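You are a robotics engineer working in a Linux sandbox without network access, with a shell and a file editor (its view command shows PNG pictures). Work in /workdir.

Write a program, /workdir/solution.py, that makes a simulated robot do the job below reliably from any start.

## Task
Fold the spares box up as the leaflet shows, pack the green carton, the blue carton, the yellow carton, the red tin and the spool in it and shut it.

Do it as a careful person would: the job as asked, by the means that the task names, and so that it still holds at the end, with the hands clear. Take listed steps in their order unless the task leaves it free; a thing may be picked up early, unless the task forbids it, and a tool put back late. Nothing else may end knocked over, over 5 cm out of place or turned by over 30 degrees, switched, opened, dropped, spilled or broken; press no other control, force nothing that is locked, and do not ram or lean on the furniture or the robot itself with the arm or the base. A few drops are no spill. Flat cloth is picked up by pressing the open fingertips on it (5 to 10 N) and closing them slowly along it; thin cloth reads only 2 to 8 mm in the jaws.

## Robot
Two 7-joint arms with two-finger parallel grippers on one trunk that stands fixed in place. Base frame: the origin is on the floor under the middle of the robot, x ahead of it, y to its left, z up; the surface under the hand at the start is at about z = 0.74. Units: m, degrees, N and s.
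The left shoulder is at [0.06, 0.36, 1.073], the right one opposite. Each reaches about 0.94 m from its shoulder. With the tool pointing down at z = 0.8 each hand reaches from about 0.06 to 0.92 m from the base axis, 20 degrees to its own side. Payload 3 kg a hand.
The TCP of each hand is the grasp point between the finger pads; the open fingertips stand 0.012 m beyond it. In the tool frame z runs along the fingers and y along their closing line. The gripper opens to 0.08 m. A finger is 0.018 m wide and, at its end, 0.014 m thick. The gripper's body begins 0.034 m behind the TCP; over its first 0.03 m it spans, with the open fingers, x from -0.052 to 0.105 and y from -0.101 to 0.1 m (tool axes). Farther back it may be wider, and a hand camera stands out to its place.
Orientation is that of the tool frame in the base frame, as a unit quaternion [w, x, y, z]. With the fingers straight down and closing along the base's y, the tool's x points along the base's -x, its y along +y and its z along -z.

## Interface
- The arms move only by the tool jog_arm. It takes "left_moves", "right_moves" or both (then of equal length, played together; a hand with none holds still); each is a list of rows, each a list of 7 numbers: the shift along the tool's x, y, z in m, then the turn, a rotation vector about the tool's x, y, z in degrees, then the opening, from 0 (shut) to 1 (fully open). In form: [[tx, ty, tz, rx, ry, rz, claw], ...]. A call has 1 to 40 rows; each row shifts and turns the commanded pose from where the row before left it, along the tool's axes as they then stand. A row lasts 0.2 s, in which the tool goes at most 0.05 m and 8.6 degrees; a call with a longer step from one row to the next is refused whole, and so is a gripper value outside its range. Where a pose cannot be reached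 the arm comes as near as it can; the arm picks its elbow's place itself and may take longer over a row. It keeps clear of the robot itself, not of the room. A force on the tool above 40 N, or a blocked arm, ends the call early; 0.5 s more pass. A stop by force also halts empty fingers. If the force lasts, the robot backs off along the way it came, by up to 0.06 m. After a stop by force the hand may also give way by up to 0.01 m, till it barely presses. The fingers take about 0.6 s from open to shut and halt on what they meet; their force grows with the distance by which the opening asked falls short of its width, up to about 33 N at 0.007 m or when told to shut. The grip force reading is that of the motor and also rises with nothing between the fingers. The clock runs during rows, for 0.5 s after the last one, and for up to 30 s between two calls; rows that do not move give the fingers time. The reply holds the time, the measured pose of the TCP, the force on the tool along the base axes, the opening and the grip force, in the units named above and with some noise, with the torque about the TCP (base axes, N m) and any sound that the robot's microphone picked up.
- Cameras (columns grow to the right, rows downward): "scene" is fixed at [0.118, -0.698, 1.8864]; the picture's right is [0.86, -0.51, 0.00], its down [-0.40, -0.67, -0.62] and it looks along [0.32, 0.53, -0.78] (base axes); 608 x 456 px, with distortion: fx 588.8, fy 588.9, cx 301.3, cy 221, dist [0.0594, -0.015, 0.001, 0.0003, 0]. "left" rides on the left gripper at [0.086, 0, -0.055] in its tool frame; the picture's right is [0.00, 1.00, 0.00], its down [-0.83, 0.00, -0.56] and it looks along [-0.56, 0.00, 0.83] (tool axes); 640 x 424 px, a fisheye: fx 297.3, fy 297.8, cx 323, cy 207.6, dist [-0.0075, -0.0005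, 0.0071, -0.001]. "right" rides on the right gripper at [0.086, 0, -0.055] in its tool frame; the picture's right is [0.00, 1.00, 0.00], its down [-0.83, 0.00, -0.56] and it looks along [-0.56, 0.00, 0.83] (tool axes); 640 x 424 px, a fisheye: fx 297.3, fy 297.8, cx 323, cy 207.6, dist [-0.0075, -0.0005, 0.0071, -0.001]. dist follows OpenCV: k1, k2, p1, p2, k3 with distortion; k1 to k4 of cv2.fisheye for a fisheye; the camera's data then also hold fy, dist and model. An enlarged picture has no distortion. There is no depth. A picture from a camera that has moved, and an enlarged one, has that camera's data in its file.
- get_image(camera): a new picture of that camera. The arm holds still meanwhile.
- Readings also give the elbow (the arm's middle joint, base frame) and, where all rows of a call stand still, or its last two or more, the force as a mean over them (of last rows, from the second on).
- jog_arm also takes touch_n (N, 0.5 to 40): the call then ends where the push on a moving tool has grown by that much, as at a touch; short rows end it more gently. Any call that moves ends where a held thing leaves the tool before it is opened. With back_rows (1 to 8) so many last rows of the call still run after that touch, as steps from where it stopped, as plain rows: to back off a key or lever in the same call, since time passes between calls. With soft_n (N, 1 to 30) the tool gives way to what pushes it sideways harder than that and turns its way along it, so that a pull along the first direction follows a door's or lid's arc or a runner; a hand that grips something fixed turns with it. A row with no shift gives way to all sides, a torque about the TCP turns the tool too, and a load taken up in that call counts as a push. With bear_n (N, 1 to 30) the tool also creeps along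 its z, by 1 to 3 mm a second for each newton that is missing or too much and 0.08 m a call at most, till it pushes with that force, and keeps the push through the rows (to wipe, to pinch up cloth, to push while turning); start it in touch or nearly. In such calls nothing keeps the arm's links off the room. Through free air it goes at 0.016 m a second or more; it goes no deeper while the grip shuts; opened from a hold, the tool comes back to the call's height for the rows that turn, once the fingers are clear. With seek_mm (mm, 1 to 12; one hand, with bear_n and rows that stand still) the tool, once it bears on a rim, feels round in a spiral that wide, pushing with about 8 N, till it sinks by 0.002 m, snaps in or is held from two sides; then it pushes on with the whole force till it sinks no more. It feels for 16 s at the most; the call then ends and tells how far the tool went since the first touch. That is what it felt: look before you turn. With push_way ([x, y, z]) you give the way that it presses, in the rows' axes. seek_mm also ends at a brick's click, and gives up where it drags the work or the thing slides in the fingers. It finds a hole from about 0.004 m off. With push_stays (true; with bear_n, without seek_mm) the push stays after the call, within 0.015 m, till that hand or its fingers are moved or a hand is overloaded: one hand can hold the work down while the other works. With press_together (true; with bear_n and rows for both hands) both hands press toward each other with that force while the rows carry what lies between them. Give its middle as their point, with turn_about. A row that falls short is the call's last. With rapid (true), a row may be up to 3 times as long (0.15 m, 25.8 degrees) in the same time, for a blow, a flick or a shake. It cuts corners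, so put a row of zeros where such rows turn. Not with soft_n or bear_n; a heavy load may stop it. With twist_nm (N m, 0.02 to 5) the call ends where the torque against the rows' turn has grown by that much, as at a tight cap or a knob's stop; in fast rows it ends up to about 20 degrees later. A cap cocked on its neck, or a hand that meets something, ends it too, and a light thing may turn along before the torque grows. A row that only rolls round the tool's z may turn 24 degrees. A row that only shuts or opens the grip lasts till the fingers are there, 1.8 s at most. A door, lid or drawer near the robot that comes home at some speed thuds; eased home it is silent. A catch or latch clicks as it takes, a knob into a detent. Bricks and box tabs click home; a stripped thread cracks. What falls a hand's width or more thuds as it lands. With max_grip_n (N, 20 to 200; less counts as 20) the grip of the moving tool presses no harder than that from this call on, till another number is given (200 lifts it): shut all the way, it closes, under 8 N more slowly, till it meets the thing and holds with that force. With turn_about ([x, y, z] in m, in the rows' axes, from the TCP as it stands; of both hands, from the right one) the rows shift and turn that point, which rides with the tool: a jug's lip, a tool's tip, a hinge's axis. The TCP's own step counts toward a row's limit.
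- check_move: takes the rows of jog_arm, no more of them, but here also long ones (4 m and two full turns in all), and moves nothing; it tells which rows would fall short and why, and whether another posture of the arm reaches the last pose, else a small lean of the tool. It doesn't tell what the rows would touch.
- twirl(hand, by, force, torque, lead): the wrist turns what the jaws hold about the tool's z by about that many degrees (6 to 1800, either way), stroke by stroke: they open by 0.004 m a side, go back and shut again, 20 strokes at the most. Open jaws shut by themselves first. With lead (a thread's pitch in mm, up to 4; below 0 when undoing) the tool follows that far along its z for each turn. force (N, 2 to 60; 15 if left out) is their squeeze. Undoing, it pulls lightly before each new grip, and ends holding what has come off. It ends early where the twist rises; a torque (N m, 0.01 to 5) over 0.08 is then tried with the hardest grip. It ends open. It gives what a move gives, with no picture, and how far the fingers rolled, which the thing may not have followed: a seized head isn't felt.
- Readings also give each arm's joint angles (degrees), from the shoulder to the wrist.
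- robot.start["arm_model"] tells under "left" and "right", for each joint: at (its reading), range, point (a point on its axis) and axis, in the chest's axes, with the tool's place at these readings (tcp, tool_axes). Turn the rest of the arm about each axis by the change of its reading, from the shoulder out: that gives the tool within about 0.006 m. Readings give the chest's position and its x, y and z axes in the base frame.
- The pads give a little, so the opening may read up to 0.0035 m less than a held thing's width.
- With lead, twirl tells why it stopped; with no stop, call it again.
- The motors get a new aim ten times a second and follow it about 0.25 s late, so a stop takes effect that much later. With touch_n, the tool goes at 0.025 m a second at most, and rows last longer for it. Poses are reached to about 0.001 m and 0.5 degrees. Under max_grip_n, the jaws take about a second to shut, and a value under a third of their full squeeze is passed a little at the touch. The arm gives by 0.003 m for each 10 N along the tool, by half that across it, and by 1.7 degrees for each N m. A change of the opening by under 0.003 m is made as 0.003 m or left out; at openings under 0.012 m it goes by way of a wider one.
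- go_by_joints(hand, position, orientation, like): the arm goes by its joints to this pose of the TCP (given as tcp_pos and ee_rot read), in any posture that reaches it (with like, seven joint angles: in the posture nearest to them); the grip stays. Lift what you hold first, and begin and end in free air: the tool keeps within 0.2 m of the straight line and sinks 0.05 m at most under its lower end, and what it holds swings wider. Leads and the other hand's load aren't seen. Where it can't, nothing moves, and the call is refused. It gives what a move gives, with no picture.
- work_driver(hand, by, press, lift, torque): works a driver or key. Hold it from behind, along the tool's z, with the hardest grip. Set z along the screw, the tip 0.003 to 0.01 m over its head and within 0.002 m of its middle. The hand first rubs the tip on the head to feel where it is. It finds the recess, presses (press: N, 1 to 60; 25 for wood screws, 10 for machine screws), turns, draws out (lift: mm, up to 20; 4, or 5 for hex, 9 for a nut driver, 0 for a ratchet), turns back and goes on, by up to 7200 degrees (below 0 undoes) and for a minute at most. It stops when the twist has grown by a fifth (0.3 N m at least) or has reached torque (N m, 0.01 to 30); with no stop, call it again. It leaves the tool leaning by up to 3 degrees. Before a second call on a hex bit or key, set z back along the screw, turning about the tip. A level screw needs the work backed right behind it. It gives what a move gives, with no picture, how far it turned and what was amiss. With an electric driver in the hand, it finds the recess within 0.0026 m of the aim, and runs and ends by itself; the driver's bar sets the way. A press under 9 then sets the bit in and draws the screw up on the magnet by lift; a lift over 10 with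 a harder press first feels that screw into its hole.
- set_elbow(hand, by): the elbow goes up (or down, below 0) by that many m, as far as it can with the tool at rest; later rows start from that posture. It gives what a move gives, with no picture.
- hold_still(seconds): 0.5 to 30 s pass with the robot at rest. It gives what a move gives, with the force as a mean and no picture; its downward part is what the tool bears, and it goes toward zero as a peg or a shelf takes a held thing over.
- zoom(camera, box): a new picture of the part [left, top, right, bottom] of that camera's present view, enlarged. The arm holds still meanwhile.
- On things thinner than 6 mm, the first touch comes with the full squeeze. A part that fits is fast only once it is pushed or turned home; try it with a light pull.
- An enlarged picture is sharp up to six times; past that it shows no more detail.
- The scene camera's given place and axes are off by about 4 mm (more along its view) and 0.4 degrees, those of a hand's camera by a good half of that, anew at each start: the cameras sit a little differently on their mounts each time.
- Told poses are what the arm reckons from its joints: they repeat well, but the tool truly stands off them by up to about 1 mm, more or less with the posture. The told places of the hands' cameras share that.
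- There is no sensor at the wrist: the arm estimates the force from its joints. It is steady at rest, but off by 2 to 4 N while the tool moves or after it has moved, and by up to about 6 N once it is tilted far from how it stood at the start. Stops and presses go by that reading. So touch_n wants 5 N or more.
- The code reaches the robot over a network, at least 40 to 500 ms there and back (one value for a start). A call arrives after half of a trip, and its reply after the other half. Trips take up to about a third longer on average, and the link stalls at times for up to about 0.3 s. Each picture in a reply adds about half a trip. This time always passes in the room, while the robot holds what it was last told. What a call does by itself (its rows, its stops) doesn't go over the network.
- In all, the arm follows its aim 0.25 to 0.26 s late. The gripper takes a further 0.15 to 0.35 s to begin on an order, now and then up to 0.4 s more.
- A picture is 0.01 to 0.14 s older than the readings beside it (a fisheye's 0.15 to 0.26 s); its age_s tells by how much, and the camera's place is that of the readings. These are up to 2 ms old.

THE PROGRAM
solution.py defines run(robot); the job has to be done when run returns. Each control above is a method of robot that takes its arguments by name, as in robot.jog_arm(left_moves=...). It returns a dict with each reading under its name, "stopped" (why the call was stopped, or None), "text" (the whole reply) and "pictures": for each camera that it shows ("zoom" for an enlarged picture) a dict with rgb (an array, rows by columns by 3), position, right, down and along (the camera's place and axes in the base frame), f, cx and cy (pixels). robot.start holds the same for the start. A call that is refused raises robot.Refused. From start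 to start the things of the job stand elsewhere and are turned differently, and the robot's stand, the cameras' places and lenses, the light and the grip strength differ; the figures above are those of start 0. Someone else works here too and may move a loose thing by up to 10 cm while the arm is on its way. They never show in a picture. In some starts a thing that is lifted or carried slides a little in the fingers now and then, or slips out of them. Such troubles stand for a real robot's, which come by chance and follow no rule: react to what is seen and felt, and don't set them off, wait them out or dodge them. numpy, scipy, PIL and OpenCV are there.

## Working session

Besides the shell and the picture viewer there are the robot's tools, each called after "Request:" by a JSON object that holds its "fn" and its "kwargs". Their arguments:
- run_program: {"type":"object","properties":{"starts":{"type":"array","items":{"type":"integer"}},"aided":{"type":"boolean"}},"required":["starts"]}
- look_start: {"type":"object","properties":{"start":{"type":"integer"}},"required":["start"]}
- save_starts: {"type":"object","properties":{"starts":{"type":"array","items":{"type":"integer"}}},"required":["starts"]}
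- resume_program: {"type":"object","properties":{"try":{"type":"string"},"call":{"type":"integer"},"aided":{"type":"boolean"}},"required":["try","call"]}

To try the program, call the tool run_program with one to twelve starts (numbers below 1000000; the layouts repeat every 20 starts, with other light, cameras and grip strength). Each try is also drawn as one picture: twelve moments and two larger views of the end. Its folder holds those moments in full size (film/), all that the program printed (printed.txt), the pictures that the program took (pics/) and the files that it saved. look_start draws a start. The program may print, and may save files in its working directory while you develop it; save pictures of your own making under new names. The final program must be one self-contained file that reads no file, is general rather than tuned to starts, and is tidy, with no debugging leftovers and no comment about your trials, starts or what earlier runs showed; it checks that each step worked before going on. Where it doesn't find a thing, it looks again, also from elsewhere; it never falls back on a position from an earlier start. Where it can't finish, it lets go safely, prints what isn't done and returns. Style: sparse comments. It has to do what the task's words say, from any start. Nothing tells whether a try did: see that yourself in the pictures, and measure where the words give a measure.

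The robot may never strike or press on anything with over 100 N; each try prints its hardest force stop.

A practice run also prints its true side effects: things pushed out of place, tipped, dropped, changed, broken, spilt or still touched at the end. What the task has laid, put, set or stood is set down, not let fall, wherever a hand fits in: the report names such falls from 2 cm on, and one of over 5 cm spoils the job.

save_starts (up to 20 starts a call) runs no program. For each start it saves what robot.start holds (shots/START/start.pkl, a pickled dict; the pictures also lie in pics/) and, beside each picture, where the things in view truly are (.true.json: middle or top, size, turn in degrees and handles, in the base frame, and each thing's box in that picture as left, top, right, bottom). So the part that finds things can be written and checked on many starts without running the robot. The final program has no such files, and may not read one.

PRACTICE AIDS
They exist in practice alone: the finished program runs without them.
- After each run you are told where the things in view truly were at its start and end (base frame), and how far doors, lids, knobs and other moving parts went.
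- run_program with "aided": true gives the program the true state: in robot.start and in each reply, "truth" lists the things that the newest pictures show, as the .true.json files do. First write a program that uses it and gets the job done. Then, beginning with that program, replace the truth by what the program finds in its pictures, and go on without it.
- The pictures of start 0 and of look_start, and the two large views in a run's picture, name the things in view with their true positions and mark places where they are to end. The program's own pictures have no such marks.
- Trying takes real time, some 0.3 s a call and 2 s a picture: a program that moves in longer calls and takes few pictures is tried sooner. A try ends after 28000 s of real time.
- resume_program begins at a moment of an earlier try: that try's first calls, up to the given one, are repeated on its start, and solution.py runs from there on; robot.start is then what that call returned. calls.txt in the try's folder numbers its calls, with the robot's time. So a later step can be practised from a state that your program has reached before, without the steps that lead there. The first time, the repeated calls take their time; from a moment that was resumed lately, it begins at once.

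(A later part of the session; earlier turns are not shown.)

```bash
cd /workdir && cat src/j_folder.py src/m_job.py
```

```text
class Finger:
    """A hand working at one panel, led by its fingertips' inner corner: (outward, height, lean)."""

    def __init__(self, arms, box, hand, heading, aside=0, gap=OPEN):
        self.arms, self.box, self.hand, self.heading, self.gap = arms, box, hand, heading, gap
        self.origin, self.out = vec(0, aside, 1), vec(*unit(heading), 0)

    def pose(self, x, z, lean=0):
        return self.box.pose(self.origin + x * self.out + (0, 0, z), self.heading, lean, self.gap, -9)

    def go(self, points, **options):
        return self.arms.go(self.hand, *(self.pose(*p) for p in points), **options)

    def push(self):
        return self.arms.force(self.hand) @ self.box.axes @ self.out

    def height(self):
        return self.arms.position(self.hand)[2] - 12 - self.table

    def feel_table(self, x):
        for _ in range(3):
            self.go([(x, 4.5)])
            if self.go([(x, -5)], step=0.8, touch_n=4):
                height = self.arms.position(self.hand)[2] - 12
                if abs(height - 1) < 2.5:
                    self.origin[2] = self.table = height
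                    return self.arms.press(*self.arms.pressing)  # a hard touch takes the other hand's push off
        raise Trouble('the table was not felt where it should be')

    def preload(self, edge, force):
        """Skims the table up to a flat panel's cut edge and presses on it; tells how far in the finger is aimed."""
        self.go([(edge + 4, 2.5)], step=3, wait=1)
        self.go([(edge + 2, SKIM + 0.5)], step=1, wait=2)
        idle, depth = self.push(), 4
        self.origin[2] -= np.clip(self.height() - SKIM - 0.5, -0.3, 1)
        self.go([(edge + 1.5, SKIM)], step=1)
        while True:
            self.go([(edge - depth, SKIM)], step=1, wait=2)
            missing = force - (self.push() - idle)
            if missing < 1.5 or depth > 10:
                return depth
            depth += min(3, missing / 1.6)

    def turn_up(self, hinge, length, start, end, leaning=((45, 110), (0, 20)), dwell=0):
        """Folds a panel from `start` to `end`; a flat one is first lifted by friction on its edge."""
        edge, depth = hinge + length, 4
        if start < 9:
            self.feel_table(edge + 9)
            depth = self.preload(edge, 14)
            self.go([(hinge - depth + length * (cos(a) - a / 400), SKIM + length * sin(a)) for a in (8, 16, 24, 32)])
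            self.go([(edge + 7, 0.4 * length), (edge + 7, 4)])
            depth = min(self.preload(edge, 7), 9)

        def arc(angle):
            lean = np.interp(angle, *leaning)
            if angle < 90 - lean:
                point = length * unit(angle) + 1.5 * unit(angle - 90) - np.interp(angle, (10, 80), (6, 9)) * unit(90 - lean)
            else:
                point = (length - np.interp(angle, (120, 170), (9, 6))) * unit(angle) + 1.5 * unit(angle - 90)
            return hinge + point[0] - np.interp(angle, (30, 80), (depth, 1)), max(1.5 + point[1], 2.2), lean

        first = max(18 if length < 60 else 9, start - 10)
        if start >= 9:
            self.go([(edge + 9, arc(first)[1])])
        self.go([arc(a) for a in (*np.arange(first, end, 9), end)], step=8 if length < 60 else 12, wait=5 * dwell)
        self.go([arc(a) for a in np.arange(end - 15, 0.45 * end - 15, -18)], step=15)
        self.go([(edge + 9, length + 30, 5)])

    def flatten(self, hinge, length, start, end):
        """Presses a raised panel over onto its neighbour, so that it will stay upright."""
        def arc(angle):
            x, z = (length - 7) * unit(angle) + 1.5 * unit(angle - 90)
            return hinge + x, 1.5 + z, np.interp(angle, (120, 165), (15, 0))

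        x, z, lean = arc(start - 10)
        self.go([(x + 12, length + 20, lean), (x + 12, z, lean)])
        self.go([arc(a) for a in (*np.arange(start - 10, end, 15), end)], step=8, wait=1)
        self.go([arc(a) for a in (160, 140, 120, 100, 80, 65)] + [(hinge + 20, length + 30, 15)], step=12)


SKIM = 1.1
WALLED = ('front', 'top', 'inner', 'near side', 'far side', 'near front ear', 'far front ear')
SLIP = (1.1, 1.1, 1.2)


class Folder(Eyes):
    """The hand work on the box."""

    def finger(self, role, *args):
        return Finger(self.arms, self.box, self.hand(role), *args)

    def hold(self, role, point, heading, lean, force, gap=OPEN, other=None):
        """Pins the box with the fingertips, while the other hand goes to watch and sees that it is still there."""
        arms, hand = self.arms, self.hand(role)

        def above(height):
            return self.box.pose(vec(*point) + (0, 0, height), heading, lean, gap, 9)

        arms.fly({hand: above(75), **({} if other is None else {self.hand(1 - role): other})})
        if arms.go(hand, above(4), touch_n=12):
            raise Trouble('the holding hand met something early')
        arms.go(hand, above(-1), step=0.8)
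        arms.press(hand, force)
        if arms.force(hand)[2] < force - 7:
            raise Trouble('the holding hand found no support')
        if other is not None:
            self.confirm(self.hand(1 - role))

    def let_go(self, role):
        self.arms.release(self.hand(role), 20)
        self.arms.go(self.hand(role), self.arms.shifted(self.hand(role), 55))

    def slide(self, goal):
        """Slides the box over the table: by its front wall once that stands, else under both hands' fingertips."""
        arms, start = self.arms, self.box
        walled = self.folds['inner'] > 60

        def at(share, height, gap=30):
            box = Frame(start.place + share * (goal.place - start.place) * (1 if walled else SLIP), start.mirror)
            if walled:
                return {self.hand(FRONT): box.pose((0, -65.5, 28 + height), 0, 0, gap)}
            return {self.hand(FRONT): box.pose((0, -135 if self.folds['front'] < 5 else -15, CARD + height), -90),
                    self.hand(LID): box.pose((0, 200, CARD + height), 90)}

        def lead(*waypoints, **options):
            return arms.follow({hand: [poses[hand] for poses in waypoints] for hand in waypoints[0]}, **options)

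        if walled:
            arms.park(self.hand(LID))
        arms.fly(at(0, 75))
        if lead(at(0, 30), at(0, 4), touch_n=12):
            raise Trouble('a hand met something early')
        height, gap = (4, 6) if walled else (-5.5, OPEN)
        lead(at(0, height, gap), step=0.8, wait=4)
        self.box = goal
        lead(*(at(share, height, gap) for share in np.linspace(0.1, 1, 10)), step=6 if walled else 2.5, turn=2)
        lead(at(1, 6), step=4, wait=4)
        lead(at(1, 75))

    def raise_side(self, name):
        role = FRONT if name == 'near side' else LID
        watch = self.finger(role, 180 * role).pose(125, 150)
        self.hold(1 - role, (-50 * cos(180 * role), 0, CARD), 180 - 180 * role, 20, 26, other=watch)
        finger = self.finger(role, 180 * role)
        finger.go([(142, 50)])
        finger.turn_up(SIDE_X, 41.8, self.folds[name], 157, dwell=4)
        self.let_go(1 - role)

    def turn_ear(self, name):
        """Swings an ear in with one finger and pinches it back against its side."""
        sx, sy = (1 if 'near' in name else -1), (1 if 'back' in name else -1)
        role, arms, gap = (LID if sy > 0 else FRONT), self.arms, 44
        hand = self.hand(role)
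        self.hold(1 - role, (0, -sy * 145, CARD), -sy * 90, 10, 22, other=self.box.pose((sx * 30, sy * 110, 170), sy * 90, 0, gap))

        def at(x, y, angle, lean, z=8, gap=gap):
            return self.box.pose((sx * x, sy * y, z), bearing(unit(angle) * (sx, sy)), lean, gap, -9)

        def swing(angle, off=0, z=8):
            radius, ahead = (33.25 - gap / 2, 1.5 + off) if angle <= 90 else (33.25, 1.5)
            x, y = (SIDE_X, EAR_Y) + radius * unit(angle + 90) + ahead * unit(angle)
            return at(x + gap / 2 * (angle > 90), y, min(angle, 90), 14 - max(angle - 90, 0) / 8, z)

        arms.fly({hand: swing(0, 30, 75)})
        arms.go(hand, swing(0, 30), swing(0, 12))
        arms.go(hand, *map(swing, (*range(0, 91, 10), 100, 115, 130)), at(SIDE_X, 30, 90, 8), step=10)
        arms.go(hand, at(87, 30, 90, 8, gap=21), wait=2)
        arms.go(hand, at(SIDE_X, 30, 90, 8), wait=2)
        arms.go(hand, *map(swing, (130, 110, 90)), swing(90, 12), swing(90, 12, 75), step=15)
        arms.go(hand, at(98, 0, 90, 0, 75), at(98, 0, 90, 0, 30))
        arms.go(hand, at(70, 0, 90, 0, 30), step=6, wait=5)
        arms.go(hand, at(90, 0, 90, 0, 30), at(90, 0, 90, 0, 75), step=10)
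        self.let_go(1 - role)

    def raise_front(self):
        self.hold(LID, (0, 15, CARD), 90, 8, 26, other=self.finger(FRONT, -90).pose(165, 150))
        finger = self.finger(FRONT, -90)
        finger.go([(171, 100)])
        finger.turn_up(WALL_Y, 93.2, self.folds['front'], 90, ((20, 70), (0, 25)))
        self.let_go(LID)

    def roll_front(self):
        """Rolls the wall top and the inner wall over the ears, and draws the tabs to their slots."""
        arms, hand, gap = self.arms, self.hand(FRONT), 44
        self.hold(LID, (0, 180, CARD), 90, 15, 22, other=self.box.pose((0, -150, 170), -90, 0, gap))

        def at(y, z):
            return self.box.pose((0, y - gap / 2, z), 0, 0, gap)

        def roll(front, inner, radius=36):
            def out(angle):
                return unit(180 - angle)
            top = min(max(inner - front - 12, 0.7 * (inner - front)), 90)
            point = (-WALL_Y, 1.5) + 43 * out(front) + 7 * out(front + top) + 1.5 * out(inner - 90)
            if inner < 109:
                return at(*point + 40 * out(inner) - (40.5 - radius) * out(109) - (13.5, 0))
            if inner <= 180:
                return at(*point + radius * out(inner) - (13.5, 0))
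            return at(*point + np.interp(inner, (180, 230), (radius - 13.5, 28)) * out(inner))

        arms.fly({hand: at(-172, 130)})
        over = [at(-80, 80), at(-68, 76), at(-59, 68), at(-55, 59), at(-54, 48), at(-54, 44)]
        first = max(self.folds['front'] - 8, 14)
        arms.go(hand, at(-172, 93 * sin(first) + 2))
        arms.go(hand, *(roll(a, a + 14, 33) for a in np.linspace(first, 77, 6)), *over[:3], step=12)
        arms.go(hand, *over[3:], step=6)
        arms.go(hand, *over[-2::-1], at(-135, 76), step=12)
        arms.go(hand, *(roll(*a) for a in ((47, 86), (55, 100), (62, 114), (69, 128), (76, 141), (80, 160),
                                           (82, 180), (83, 195), (84, 210), (85, 225))), step=6)
        self.let_go(LID)
        self.pinch_front()
        self.folds.update(dict.fromkeys(WALLED, 89))

    def pinch_front(self):
        """Squeezes the inner wall upright and draws it down, so that the tabs meet their slots."""
        arms, hand = self.arms, self.hand(FRONT)
        for gap, z in ((35, 22), (22, 22), (32, 14), (30, 9), (16, 9), (0, 10), (0, 1), (30, 8)):
            arms.go(hand, self.box.pose((0, -65.5, z), 0, 0, gap), step=5 if gap else 1.5, wait=2)
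        arms.go(hand, arms.shifted(hand, 80))

    def seat_front(self):
        """Presses the wall top down, which drives the tabs home."""
        arms, hand = self.arms, self.hand(FRONT)
        arms.fly({hand: self.box.pose((0, -65, 90), -90), self.hand(LID): self.box.pose((0, 170, 200), 90)})
        if arms.go(hand, self.box.pose((0, -65, 53), -90), touch_n=12):
            raise Trouble('the front wall stands too high')
        arms.go(hand, self.box.pose((0, -65, 36), -90), step=0.8, wait=2)
        self.let_go(FRONT)
        if arms.clicks < 2:
            arms.fly({hand: self.box.pose((0, -65.5, 70), 0, 0, 35)})
            self.pinch_front()

    def wing_finger(self, name, hold_x):
        role = FRONT if name == 'near wing' else LID
        watch = self.finger(role, 180 * role, 188, 28).pose(125, 150)
        self.hold(1 - role, (-hold_x * cos(180 * role), 188, CARD), 180 - 180 * role, 20, 26, 28, watch)
        return role, self.finger(role, 180 * role, 188, 28)

    def raise_wing(self, name):
        role, finger = self.wing_finger(name, 50)
        finger.go([(130, 45)])
        finger.turn_up(WING_X, 34.3, self.folds[name], 126)
        self.let_go(1 - role)

    def crease_wing(self, name):
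        other = 'near wing' if name == 'far wing' else 'far wing'
        role, finger = self.wing_finger(name, 82 if self.folds[other] < 10 else 66)
        finger.flatten(WING_X, 34.3, self.folds[name], 170)
        self.let_go(1 - role)

    def raise_flap(self):
        """Folds the flap only part way: sprung against the front wall it keeps the lid shut."""
        self.hold(FRONT, (0, 150, CARD), -90, 25, 26, other=self.finger(LID, 90).pose(280, 140, 12))
        finger = self.finger(LID, 90)
        finger.go([(283, 45)])
        finger.turn_up(FLAP_Y, 34, self.folds['flap'], 117, ((45, 110), (0, 25)))
        self.let_go(FRONT)

    def raise_lid(self):
        self.hold(FRONT, (0, -35, CARD), -90, 18, 24, other=self.finger(LID, 90).pose(280, 190))
        finger, flap = self.finger(LID, 90), self.folds['flap']
        if self.folds['back'] + self.folds['lid'] < 5:
            finger.go([(285, 45, 15), (285, 10, 15)])
            finger.go([(*(WALL_Y, 1.5) + 43 * unit(a) + 128 * unit(a + b) + 10 * unit(a + b + c) + 1.5 * unit(a + b + c - 90), 15)
                       for a, b, c in ((0, 0, flap - 10), (0, 0, flap + 10), (4, 3, flap + 17), (10, 6, flap + 20),
                                       (18, 9, flap + 23), (26, 11, flap + 23))], step=15)
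            finger.go([(240, 80, 18), (265, 45, 22)])
        else:
            finger.go([(280, 45, 22)])
        finger.go([(265, 10, 22)], wait=2)
        arc = [(*(WALL_Y, 1.5) + (171 - np.interp(a, (10, 40, 90), (3, 9, 16))) * unit(a)
                + np.interp(a, (6, 20, 68), (8, 12, 2)) * unit(a - 90), 22)
               for a in (6, 10, 14, 18, 22, 26, 32, 38, 44, 50, 58, 66, 74, 82, 90, 96, 102)]
        finger.go(arc[:-3], step=20)
        with suppress(Trouble):  # the other arm may be in the way of the last stretch
            finger.go(arc[-3:], step=20, wait=5)
        finger.go([(100, 160, 22), (160, 135, 22), (220, 105, 22), (265, 105, 22), (265, 190, 10)], step=25)
        self.let_go(FRONT)

    def lid_point(self, back, lid):
        """Where a finger pushes the lid from behind."""
        radius = np.interp(back + lid, (50, 94, 108, 150), (122, 112, 104, 62))
        clear = 1.5 + np.interp(back + lid, (20, 68), (12, 0))
        return (*(WALL_Y, 0.5) + 43 * unit(back) + radius * unit(back + lid) + clear * unit(back + lid - 90), 22)

    def shut_lid(self):
        """Swings the lid over, guides the flap behind the front wall and presses the lid home."""
        arms, at = self.arms, self.lid_point
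        pusher, guide = self.finger(LID, 90), self.finger(FRONT, -90)
        self.hold(FRONT, (0, -66, 46), -90, 45, 24, other=pusher.pose(250, 200))
        back, lid = self.folds['back'], self.folds['lid']
        x, z, lean = at(back, lid)
        pusher.go([(x + 45, 190, lean), (x + 45, z - 8, lean), (x + 12, z - 8, lean)])
        totals = np.linspace(back + lid - 6, 135, 9)
        backs = np.minimum(back + 0.85 * (totals - back - lid), 89)
        pusher.go(map(at, backs, totals - backs), step=15)
        arms.release(guide.hand, 20)
        guide.go([(100, 65, 45), (120, 110, 20)])
        pusher.go([at(89, 56), at(89, 66)], step=8)
        self.folds.update(back=89, lid=65)
        self.box = self.confirm(guide.hand, 14, ('front', 'top'))
        pusher, guide = self.finger(LID, 90), self.finger(FRONT, -90)
        guide.go([(105, 68, 8), (92, 68, 8)])
        guide.go([(70, 57, 8), (57.5, 49, 8)], step=4, wait=1)
        arms.go(pusher.hand, arms.shifted(pusher.hand, -22), step=3, wait=1)
        guide.go([(63, 49, 8)], step=0.7)
        guide.go([(90, 54, 8), (170, 120, 8)])
        arms.go(pusher.hand, arms.shifted(pusher.hand, -6), step=3, wait=1)
        arms.go(pusher.hand, arms.shifted(pusher.hand, 20), step=3)
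        self.folds.update(lid=93, flap=87)
        arms.go(pusher.hand, arms.shifted(pusher.hand, 100))


class Job(Packer):
    def step(self, what, stance, panel, done, act, tries=4):
        """Looks, acts and looks again until the step is seen to be done."""
        for attempt in range(tries + 1):
            try:
                self.look(stance, panel if attempt else None)
                if done():
                    return
                if attempt < tries:
                    act()
            except Trouble as trouble:
                print(f'{what}: {trouble}')
                self.withdraw()
        raise Trouble(f'could not {what}')

    def withdraw(self):
        for hand in sorted(HANDS, key=lambda hand: hand == self.arms.pressing[0]):
            with suppress(Trouble):
                self.arms.release(hand, 25)
                self.arms.go(hand, self.arms.shifted(hand, 60) + (0, SHOULDER[hand][1] / 12, 0, 0, 0, 0))

    def make_room(self, *stages):
        for _ in range(3):
            goal = better_place(self.room, stages, self.box, self.folds)
            if goal is None:
                return
            try:
                self.slide(goal)
            except Trouble as trouble:
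                print(f'slide the box: {trouble}')
                self.withdraw()
            self.look((-90,))

    def fold_walls(self):
        folds = self.folds
        self.make_room('sides', 'ears', 'front')
        for name in ('near side', 'far side'):
            self.step(f'raise the {name}', (0,), name, lambda: folds[name] > 68, lambda: self.raise_side(name))
        self.make_room('ears', 'front')
        for name in EARS:
            self.step(f'turn in the {name}', (-90,), name, lambda: folds[name] > 72, lambda: self.turn_ear(name))
        self.make_room('front')
        self.step('raise the front wall', (-90,), 'front', lambda: folds['front'] > 22, self.raise_front)
        self.step('roll the front wall', (-90,), 'front',
                  lambda: folds['front'] > 80 and folds['top'] + folds['inner'] > 165, self.roll_front)
        self.step('seat the front wall', (-90,), 'front', lambda: self.arms.clicks >= 2, self.seat_front)
        folds.update(dict.fromkeys(WALLED, 89.5))
        self.loose = [name for name in self.loose if name not in WALLED]

    def fold_lid(self):
        folds = self.folds
        self.make_room('wings', 'lid')
        for name in ('far wing', 'near wing'):
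            self.step(f'raise the {name}', (0, 160), name, lambda: folds[name] > 35, lambda: self.raise_wing(name))
            self.step(f'crease the {name}', (0, 160), name, lambda: folds[name] > 77, lambda: self.crease_wing(name))
        self.make_room('lid')
        self.step('fold the flap', (-90, 120), 'flap', lambda: folds['flap'] > 40, self.raise_flap)
        self.step('raise the back wall', (-90, 90, 240), 'back', lambda: folds['back'] > 18, self.raise_lid)

    def pack(self, name):
        for attempt in range(5):
            try:
                if attempt:
                    self.look((-90, 70, 240))
                hand = HANDS[is_round(name)]
                self.arms.untwist(hand)
                self.arms.park(HANDS[not is_round(name)])
                self.find(name, hand)
                if not self.is_packed(name):
                    self.stow(name, hand)
                    self.find(name, hand)
                if self.is_packed(name):
                    return
            except Trouble as trouble:
                print(f'pack the {name}: {trouble}')
                self.withdraw()
        raise Trouble(f'could not pack the {name}')

    def shut(self):
        self.step('shut the lid', (-90, 70, 240), 'back', lambda: self.folds['back'] + self.folds['lid'] > 174, self.shut_lid)

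    def work(self):
        self.fold_walls()
        self.fold_lid()
        for name in ACROSS:
            self.pack(name)
        self.shut()
```

```bash
cd /workdir && cat src/c_view.py src/d_fit.py src/e_room.py src/f_things.py
```

```text
HAND_PARTS = (((-12, -60, -34), (12, 60, 14)), ((-24, -106, -110), (24, 106, -32)), ((-54, -20, -90), (114, 20, -42)),
              ((-60, -60, -280), (60, 60, -105)))


class View:
    """One picture of a hand's camera; `mount` is that camera's own turn and shift."""

    def __init__(self, hand, picture, mount, gap=OPEN):
        self.hand, self.picture, self.mount = hand, picture, mount
        self.eye = np.array(picture['position']) * 1000 + BASE
        self.axes = np.array([picture[k] for k in ('right', 'down', 'along')])
        red, green, blue = np.moveaxis(np.log(picture['rgb'].astype(np.float32) + 6), -1, 0)
        self.tones = np.dstack([(red + green + blue) / 3, red - blue, green - (red + blue) / 2])
        height, width = red.shape
        v, u = np.mgrid[:height, :width]
        u, v = (u - picture['cx']) / picture['f'], (v - picture['cy']) / picture['f']
        fingers = (v > 0.22) & (abs(u) > 0.31 * (gap > 75)) & (abs(u) < 0.42 + 1.5 * (v - 0.22))
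        self.clear = ((np.hypot(u, v) < 1.04) & (v < 0.62 - 0.2 * u * u) & ~fingers).astype(np.float32)

    def project(self, points, mount=None):
        mount = self.mount if mount is None else mount
        q = (points - self.eye) @ self.axes.T
        q = q + np.cross(np.radians(mount[:3]), q) + mount[3:]
        p, radius = self.picture, np.hypot(q[..., 0], q[..., 1]) + 1e-9
        angle = np.arctan2(radius, q[..., 2])
        scale = angle * np.polyval([*p['dist'][3::-1], 1], angle ** 2) / radius
        return q[..., :2] * scale[..., None] * (p['f'], p['fy']) + (p['cx'], p['cy'])

    def leave_out(self, position, rotation):
        """Marks what the other hand covers."""
        for low, high in HAND_PARTS:
            points = position + np.mgrid[[slice(a, b, 3j) for a, b in zip(low, high)]].reshape(3, -1).T @ rotation.T
            points = points[(points - self.eye) @ self.axes[2] > 0]
            if len(points) > 2:
                cv2.fillConvexPoly(self.clear, cv2.convexHull(self.project(points).astype(np.int32)), 0)

    def sees(self, pixels):
        return fetch(self.clear, pixels, cv2.BORDER_CONSTANT) > 0.99


def fetch(image, pixels, border=cv2.BORDER_REPLICATE):
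    """The image's values at fractional pixels."""
    flat = np.asarray(pixels, np.float32).reshape(-1, 2)
    padded = np.zeros((len(flat) // 1024 * 1024 + 1024, 2), np.float32)
    padded[:len(flat)] = flat
    values = cv2.remap(image, padded.reshape(-1, 1024, 2), None, cv2.INTER_LINEAR, borderMode=border)
    return values.reshape(-1, *image.shape[2:])[:len(flat)].reshape(np.shape(pixels)[:-1] + image.shape[2:])


def dot(a, b):
    return np.sum(a * b, -1)


class Trace:
    """The box's marks as one view should show them, and how well the picture answers beside each."""

    def __init__(self, view, frame, folds, reach, panels=NAMES):
        frames, eye = panel_frames(folds), frame.local(view.eye)
        panel, beyond, flat, out = (m[np.isin(MARKS[0], [NAMES.index(name) for name in panels])] for m in MARKS)
        turns, shifts = map(np.array, zip(*frames.values()))
        R, cut, slot = turns[panel], beyond == NOTHING, beyond == panel
        middle, outward, up = dot(R, flat[:, None]) + shifts[panel], dot(R, out[:, None]), R[:, :, 2]
        distance = np.linalg.norm(eye - middle, axis=1)
        ray, along = (eye - middle) / distance[:, None], np.cross(up, outward)
        slant = np.linalg.norm(np.cross(ray, along), axis=1) + 1e-6
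        face, scale = np.sign(dot(ray, up)), view.picture['f'] / distance / slant

        # Steep panels are darker than flat ones; flat creases, slots and the cut faces of flat card are dark lines.
        bend = np.array([folds.get(name, 0) for name in NAMES])[np.maximum(panel, beyond)] * ~cut * ~slot
        joined = ~cut & (np.sign(dot(ray, turns[beyond, :, 2])) == face)
        steep, steep_beyond = (np.clip((0.9 - face * turns[i, 2, 2]) / 0.7, 0, 1) for i in (panel, beyond))
        contrast = steep - steep_beyond * joined
        width = np.where(cut, CARD * dot(ray, outward), 5 * abs(dot(ray, up))) * scale
        line = np.where(cut, (width > 0.8) & (steep < 0.5), (abs(bend) < 8) & (panel >= beyond) & (face > 0) & (width > 1.2))
        keep = line | cut | (abs(bend) > 25) & (~joined | (abs(contrast) > 0.25))

        lift = face * CARD / 2 * np.where(cut & (width > 0), line - 1., 1)
        inset = face * CARD / 2 * np.tan(np.radians(np.clip(bend, 0, 90)) / 2)
        flat = flat + lift[:, None] * (0, 0, 1) - inset[:, None] * out
        points = middle + lift[:, None] * up - inset[:, None] * outward
        pixels = view.project(frame.world(points))
        keep &= view.sees(pixels) & (slant > 0.3) & ~hidden(points - outward * ~line[:, None], eye, frames)
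        self.view, self.panel, self.flat, self.pixels = view, panel[keep], flat[keep], pixels[keep]
        run, away = (view.project(frame.world(points[keep] + way[keep])) - self.pixels for way in (along, outward))
        normal = run[:, ::-1] * (1, -1) / np.linalg.norm(run, axis=1, keepdims=True)
        self.normal = normal * np.sign(dot(normal, away))[:, None]
        self.answers = self.measure(run, reach, *(a[keep, None] for a in (line, cut | slot, np.clip(width, 0, 7), contrast)))

    def measure(self, run, reach, line, strong, width, contrast):
        def profile(aside):
            centre = self.pixels[:, None] + (np.arange(-reach, reach + 1.) + aside)[..., None] * self.normal[:, None]
            return fetch(self.view.tones, [centre + s * run[:, None] for s in (-2.4, -0.8, 0.8, 2.4)]).mean(0)

        gap = np.where(line, width / 2 + 1.6, 1.4)
        inner, outer = profile(-gap), profile(gap)
        middle = (profile(-width / 6) + profile(width / 6))[..., 0] / 2
        light, warmth, _ = np.moveaxis(inner - outer, -1, 0)
        ridge = ((inner + outer)[..., 0] / 2 - middle - 0.35 * abs(light)) / np.where(strong, 0.1, 0.04)
        sign = np.where(contrast < -0.25, -1, 1)
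        shade = np.where(abs(contrast) > 0.25, np.maximum(-sign * light, 0), light)
        step = np.hypot(np.maximum(sign * warmth, 0) / 0.07, shade / 0.16) / (1 + abs(contrast)) - 0.25
        answer = np.where(line, ridge, step)
        return answer / (1 + abs(answer))

    def shift(self, frame, folds, mount=None):
        """How far each mark moves across its line if box or camera stand otherwise."""
        R, t = (np.array(part)[self.panel] for part in zip(*panel_frames(folds).values()))
        points = frame.world(dot(R, self.flat[:, None]) + t)
        return dot(self.view.project(points, mount) - self.pixels, self.normal)


def best_fit(slopes, answers, spread, windows=(3, 2, 2, 1.5), so_far=0):
    """The change of the unknowns that lays the marks on the nearest strong answers."""
    offsets = np.arange(answers.shape[1]) - answers.shape[1] // 2
    rows, change, prior = np.arange(len(answers)), np.zeros(slopes.shape[1]), 1 / np.square(spread)
    for window in windows:
        apart = offsets - (slopes @ change)[:, None]
        peak = np.clip(np.argmax(answers - 0.25 * (apart / window) ** 2, 1), 1, len(offsets) - 2)
        a, b, c = (answers[rows, peak + i] for i in (-1, 0, 1))
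        found = offsets[peak] + np.clip((a - c) / (2 * np.minimum(a - 2 * b + c, -1e-3)), -1, 1)
        for _ in range(3):
            weight = np.maximum(b, 0) ** 2 / (1 + ((found - slopes @ change) / (0.4 * window)) ** 2)
            change = np.linalg.solve(slopes.T * weight @ slopes + np.diag(prior), slopes.T * weight @ found - prior * so_far)
    return change


def place_slopes(trace, frame, folds):
    return np.stack([trace.shift(Frame(frame.place + d, frame.mirror), folds) for d in np.eye(3)], 1)


def search_place(views, frame, folds, panels=NAMES):
    """The best place on a grid round the given one."""
    reach = 18
    grid = np.mgrid[-9:10:1.5, -9:10:1.5, -3:3.1:0.5].reshape(3, -1)
    total = 0
    for view in views:
        trace = Trace(view, frame, folds, reach, panels)
        answers = np.pad(ndimage.maximum_filter1d(trace.answers, 2) + trace.answers, ((0, 0), (1, 1)))
        index = np.clip(np.round(place_slopes(trace, frame, folds) @ grid).astype(int) + reach + 1, 0, 2 * reach + 2)
        total = total + np.take_along_axis(answers, index, 1).sum(0)
    return Frame(frame.place + grid[:, np.argmax(total)], frame.mirror)


def refine(views, frame, folds, hinges=(), panels=NAMES):
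    """Fits the box's place and the angles of these hinges to the nearest edges in the views."""
    start, folds = vec(*frame.place, *(folds[name] for name in hinges)), dict(folds)
    change = np.zeros_like(start)
    for windows in ((3, 2, 2), (2, 1.5), (1.5, 1.5)):
        traces = [Trace(view, frame, folds, 6, panels) for view in views]
        slopes = [np.column_stack([place_slopes(t, frame, folds)] + [t.shift(frame, {**folds, name: folds[name] + 1}) for name in hinges])
                  for t in traces]
        change += best_fit(np.concatenate(slopes), np.concatenate([t.answers for t in traces]),
                           vec(5, 5, 2, *[4] * len(hinges)), windows, change)
        frame = Frame((start + change)[:3], frame.mirror)
        folds.update(zip(hinges, (start + change)[3:]))
    return frame, folds


def answers_at(views, frame, folds, panels=NAMES, slack=0):
    return np.concatenate([Trace(view, frame, folds, slack, panels).answers.max(1) for view in views])


def agreement(views, frame, folds, panels=NAMES):
    """The mean answer of the pictures at the marks."""
    answers = answers_at(views, frame, folds, panels)
    return np.sum(answers) / (len(answers) + 20)


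def possible_folds(name, folds):
    """The ways in which a panel may stand after it was worked at."""
    if name == 'front':
        return [dict(front=a, top=min(0.55 * curl, 88), inner=curl - min(0.55 * curl, 88))
                for a in range(0, 97, 4) for curl in range(0, min(20 + 3 * a, 190), 8)]
    if name == 'back':
        return [dict(back=a, lid=total - a, flap=np.interp(total, (162, 176), (min(folds['flap'], 60), 87)))
                for total in np.arange(0, 185, 2.5) for a in range(0, 91, 10) if 0 <= total - a <= 1.2 * a + 10 and total - a < 97]
    if 'side' in name:
        ears = [ear for ear in family(name)[1:] if folds[ear] < 20]
        return [{name: a, **dict.fromkeys(ears, -a / 8)} for a in range(0, 121, 5)]
    return [{name: a} for a in range(-32 if 'ear' in name else 0, 141, 4)]


def search_folds(views, frame, folds, name):
    """The box's place and angles, with this panel standing in whichever way shows best."""
    trials, panels = possible_folds(name, folds), family(name)
    scores = [np.sum(answers_at(views, frame, {**folds, **trial}, panels, 3) - 0.3) for trial in trials]
    chosen = [{hinge: folds[hinge] for hinge in trials[0]}]
    for i in np.argsort(scores)[::-1]:
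        if len(chosen) < 5 and all(max(abs(trials[i][h] - other[h]) for h in other) > 7 for other in chosen):
            chosen.append(trials[i])
    fits = [refine(views, frame, {**folds, **trial}, list(trial)) for trial in chosen]
    return max(fits, key=lambda fit: np.sum(answers_at(views, *fit) - 0.2))


def fit_box(views, guesses, folds, moved, loose):
    """Agreement, place and angles of the box, of which one panel may have been moved and the loose ones may have shifted."""
    steady = [name for name in NAMES if not moved or name not in family(moved)]
    frames = [refine(views, search_place(views, frame, folds, steady), folds, (), steady)[0] for frame in guesses]
    frame = max(frames, key=lambda frame: agreement(views, frame, folds, steady))
    if moved:
        frame, folds = search_folds(views, frame, folds, moved)
    frame, folds = refine(views, frame, folds, [name for name in loose if abs(folds[name]) > 3])
    return agreement(views, frame, folds), frame, folds


def calibrate(views, frame, mounts):
    """Fits both cameras' mounts, with the blank's place, to views of the flat blank."""
    spread = vec(20, 20, 10, *([0.25] * 3 + [2.5] * 3) * 2)
    for windows in ((5, 4, 3), (3, 2, 2), (2, 1.5, 1.5)):
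        slopes, answers = [], []
        for view in views:
            trace, first = Trace(view, frame, {}, 9), 3 + 6 * HANDS.index(view.hand)
            block = np.zeros((len(trace.pixels), 15))
            block[:, :3] = place_slopes(trace, frame, {})
            block[:, first:first + 6] = np.stack([trace.shift(frame, {}, view.mount + d) for d in np.eye(6)], 1)
            slopes.append(block)
            answers.append(trace.answers)
        so_far = np.concatenate([np.zeros(3), *mounts.values()])
        change = best_fit(np.concatenate(slopes), np.concatenate(answers), spread, windows, so_far)
        frame = Frame(frame.place + change[:3], frame.mirror)
        for hand, part in zip(HANDS, change[3:].reshape(2, 6)):
            mounts[hand] += part
    return frame


CELL = 4.
GRID = np.stack(np.meshgrid(np.arange(140, 1000, CELL), np.arange(-760, 760, CELL), indexing='ij'), -1)


def from_above(view, z=0):
    """The view's tones laid out on the table's grid, and which cells it sees."""
    pixels = view.project(lifted(GRID, z))
    steep = np.linalg.norm(GRID - view.eye[:2], axis=-1) < 2.2 * view.eye[2]
    return fetch(view.tones, pixels), view.sees(pixels) & steep


def table_tones(tones, seen):
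    """The bare table's light, warmth and greenness, as the commonest ones in the middle of the view."""
    cells = tones[seen & (abs(GRID[..., 0] - 600) < 180) & (abs(GRID[..., 1]) < 550)]
    cells = cells[cells[:, 1] > np.percentile(cells[:, 1], 80) - 0.3]
    return np.median(cells[cells[:, 1] < np.median(cells[:, 1]) + 0.02], 0)


def box_shadow(frame, folds, eye):
    """The cells of the table that the box covers as seen from the eye, round the box's own place."""
    half = 95
    mask = np.zeros((2 * half + 1, 2 * half + 1), np.uint8)
    for (R, t), (*_, outline) in zip(panel_frames(folds).values(), PANELS.values()):
        p = frame.world(lifted(outline, CARD / 2) @ R.T + t)
        p = eye + (p - eye) * (eye[2] / np.maximum(eye[2] - p[:, 2:], 40))
        cv2.fillPoly(mask, [np.round(((p - frame.origin)[:, 1::-1] / CELL + half) * 8).astype(np.int32)], 1, shift=3)
    ring = cv2.dilate(mask, np.ones((9, 9))) - mask
    rim = mask - cv2.erode(mask, np.ones((9, 9)))
    return (mask / mask.sum() + rim / rim.sum()) / 2 - ring / ring.sum()


def likely_places(views, frame, folds, turn, within):
    """Places where the box's outline holds warmer colour than what lies round it, best first."""
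    warm = []
    for view in views:
        tones, seen = from_above(view)
        warm.append((np.clip(tones[..., 1] - table_tones(tones, seen)[1], 0, 0.14) - 0.05) * seen)
    near = np.linalg.norm(GRID - frame.place[:2], axis=-1) < within
    found = []
    for yaw in frame.place[2] + np.arange(-turn, turn, 4):
        turned = Frame((*frame.place[:2], yaw), frame.mirror)
        score = sum(cv2.filter2D(w, -1, box_shadow(turned, folds, v.eye), borderType=cv2.BORDER_CONSTANT)
                    for v, w in zip(views, warm))
        cell = np.unravel_index(np.argmax(np.where(near, score, -1)), near.shape)
        found.append((score[cell], (*GRID[cell], yaw)))
    places = []
    for _, place in sorted(found, reverse=True):
        if all(abs(wrap(place[2] - p[2])) > 5 for p in places):
            places.append(place)
    return [Frame(place, frame.mirror) for place in places[:4]]


class Room:
    """Where the table's near edge runs, and how much room there is round trays and taller things."""

    def __init__(self, views, things):
        busy, seen, rise = 0, 0, 0
        for view in views:
            tones, sees = from_above(view)
            light, warmth, green = np.moveaxis(tones - table_tones(tones, sees), -1, 0)
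            wood = (light > -0.9) & (abs(warmth - 0.06) < 0.23) & (abs(green) < 0.09)
            busy, seen = busy + (sees & ~wood), seen + sees
            rise = rise + (np.roll(light, -1, 0) - np.roll(light, 1, 0)) * np.roll(sees, 1, 0) * np.roll(sees, -1, 0)
        ys = np.arange(-400, 400, 8.)
        lines = [(x, slope) for x in np.arange(160, 600, 2.) for slope in np.linspace(-0.1, 0.1, 21)]
        self.edge = max(lines, key=lambda line: np.mean(np.minimum(self.read(rise, np.stack([line[0] + line[1] * ys, ys], -1)), 1)))
        taken = (2 * busy > seen) & (self.support(GRID) > 6)
        taken = ndimage.binary_fill_holes(ndimage.binary_opening(taken, np.ones((2, 2))))
        labels = ndimage.label(taken)[0]
        trays = [labels[tuple(np.round((place[:2] - GRID[0, 0]) / CELL).astype(int))] for place in things]
        self.low, self.tall = self.distances(taken), self.distances(taken & ~np.isin(labels, trays))

    @staticmethod
    def distances(mask):
        if not mask.any():
            return np.full(mask.shape, 500.)
        return (ndimage.distance_transform_edt(~mask) - ndimage.distance_transform_edt(mask) - 0.5 + mask) * CELL

    @staticmethod
    def read(chart, points):
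        return fetch(chart.astype(np.float32), ((points - GRID[0, 0]) / CELL)[..., ::-1])

    def support(self, points):
        return points[..., 0] - self.edge[0] - self.edge[1] * points[..., 1]

    def clearance(self, points):
        """Room to spare at these points; tall things lean away, and low ones are passed over."""
        height = points[..., 2]
        over_low = self.read(self.low, points[..., :2]) + 100 * (height > 38)
        return np.minimum(over_low, self.read(self.tall, points[..., :2]) + 0.3 * height)


WHITE = (0.35, -0.26, 0.)
THINGS = {
    'red tin': ((44, 44, 22), (-0.55, 0.7, -0.6)),
    'spool': ((42, 42, 24), WHITE),
    'blue carton': ((48, 36, 26), (-0.25, -0.95, -0.05)),
    'yellow carton': ((40, 32, 24), (0.05, 0.65, 0.26)),
    'green carton': ((75, 28, 26), (-0.3, -0.4, 0.26))}


def is_round(name):
    return 'carton' not in name


def likeness(tones, colour):
    """How much each cell shows this colour; tones and colour are counted from the table's."""
    off = tones - np.float32(colour)
    width = 0.2 if colour == WHITE else 0.33
    return np.exp(np.minimum(off[..., 0], 0.2) - (off[..., 1] / width) ** 2 - (off[..., 2] / 0.14) ** 2)


def stencils(name, size, yaw, cell):
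    """Soft masks of a thing's top: a disc and its surroundings, or a label and its border."""
    half = int((np.hypot(*size[:2]) / 2 + 2) / cell)
    points = np.moveaxis(np.mgrid[-half:half + 1, -half:half + 1], 0, -1) * cell
    x, y = abs(points @ unit(yaw)), abs(points @ unit(yaw + 90))
    if is_round(name):
        inner = np.hypot(x, y) - size[0] / 2
        outer = inner - 7
    else:
        inner = np.maximum(x - 0.43 * size[0], y - 0.32 * size[1])
        outer = np.maximum(x - size[0] / 2, y - size[1] / 2)
    inner, outer = (np.clip(0.5 - d / cell, 0, 1) for d in (inner, outer))
    return (inner / inner.sum() - (outer - inner) / (outer - inner).sum()).astype(np.float32)


def scan(view, name, size, grid, yaws, table, others):
    """The best (score, x, y, yaw) for a thing's top on a grid of points."""
    cell = grid[1, 0, 0] - grid[0, 0, 0]
    pixels = view.project(lifted(grid, size[2] + 3.5))
    tones = fetch(view.tones, pixels) - table
    seen = view.sees(pixels) & (np.linalg.norm(grid - view.eye[:2], axis=-1) < 1.7 * view.eye[2])
    seen = ndimage.minimum_filter(seen, int(0.8 * size[1] / cell))
    for other in others:
        seen &= np.linalg.norm(grid - other[:2], axis=-1) > 24
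    colour, white = likeness(tones, THINGS[name][1]), likeness(tones, WHITE)
    best = (0, 0, 0, 0)
    for yaw in [0] if is_round(name) else yaws:
        stencil = stencils(name, size, yaw, cell)
        score = cv2.filter2D(colour, -1, stencil)
        if not is_round(name):
            score = 1.4 * np.sqrt(np.maximum(-score, 0) * np.maximum(cv2.filter2D(white, -1, stencil), 0))
        at = np.unravel_index(np.argmax(score * seen), seen.shape)
        best = max(best, (score[at] * seen[at], *grid[at], yaw))
    return best


def square(centre, half, cell):
    return np.moveaxis(np.mgrid[-half:half + cell:cell, -half:half + cell:cell], 0, -1) + centre[:2]


def spot(view, name, grid, table, others=()):
    """Score, place and size as it lies of the thing that looks most like this one."""
    size = THINGS[name][0]
    score, *place = scan(view, name, size, grid, np.arange(0, 180, 12), table, others)
    if score > 0:
        score, *place = scan(view, name, size, square(place, size[0] / 2 + 24, 0.6), place[2] + np.arange(-9, 9.1, 1.5), table, others)
    return score, vec(*place), size
```

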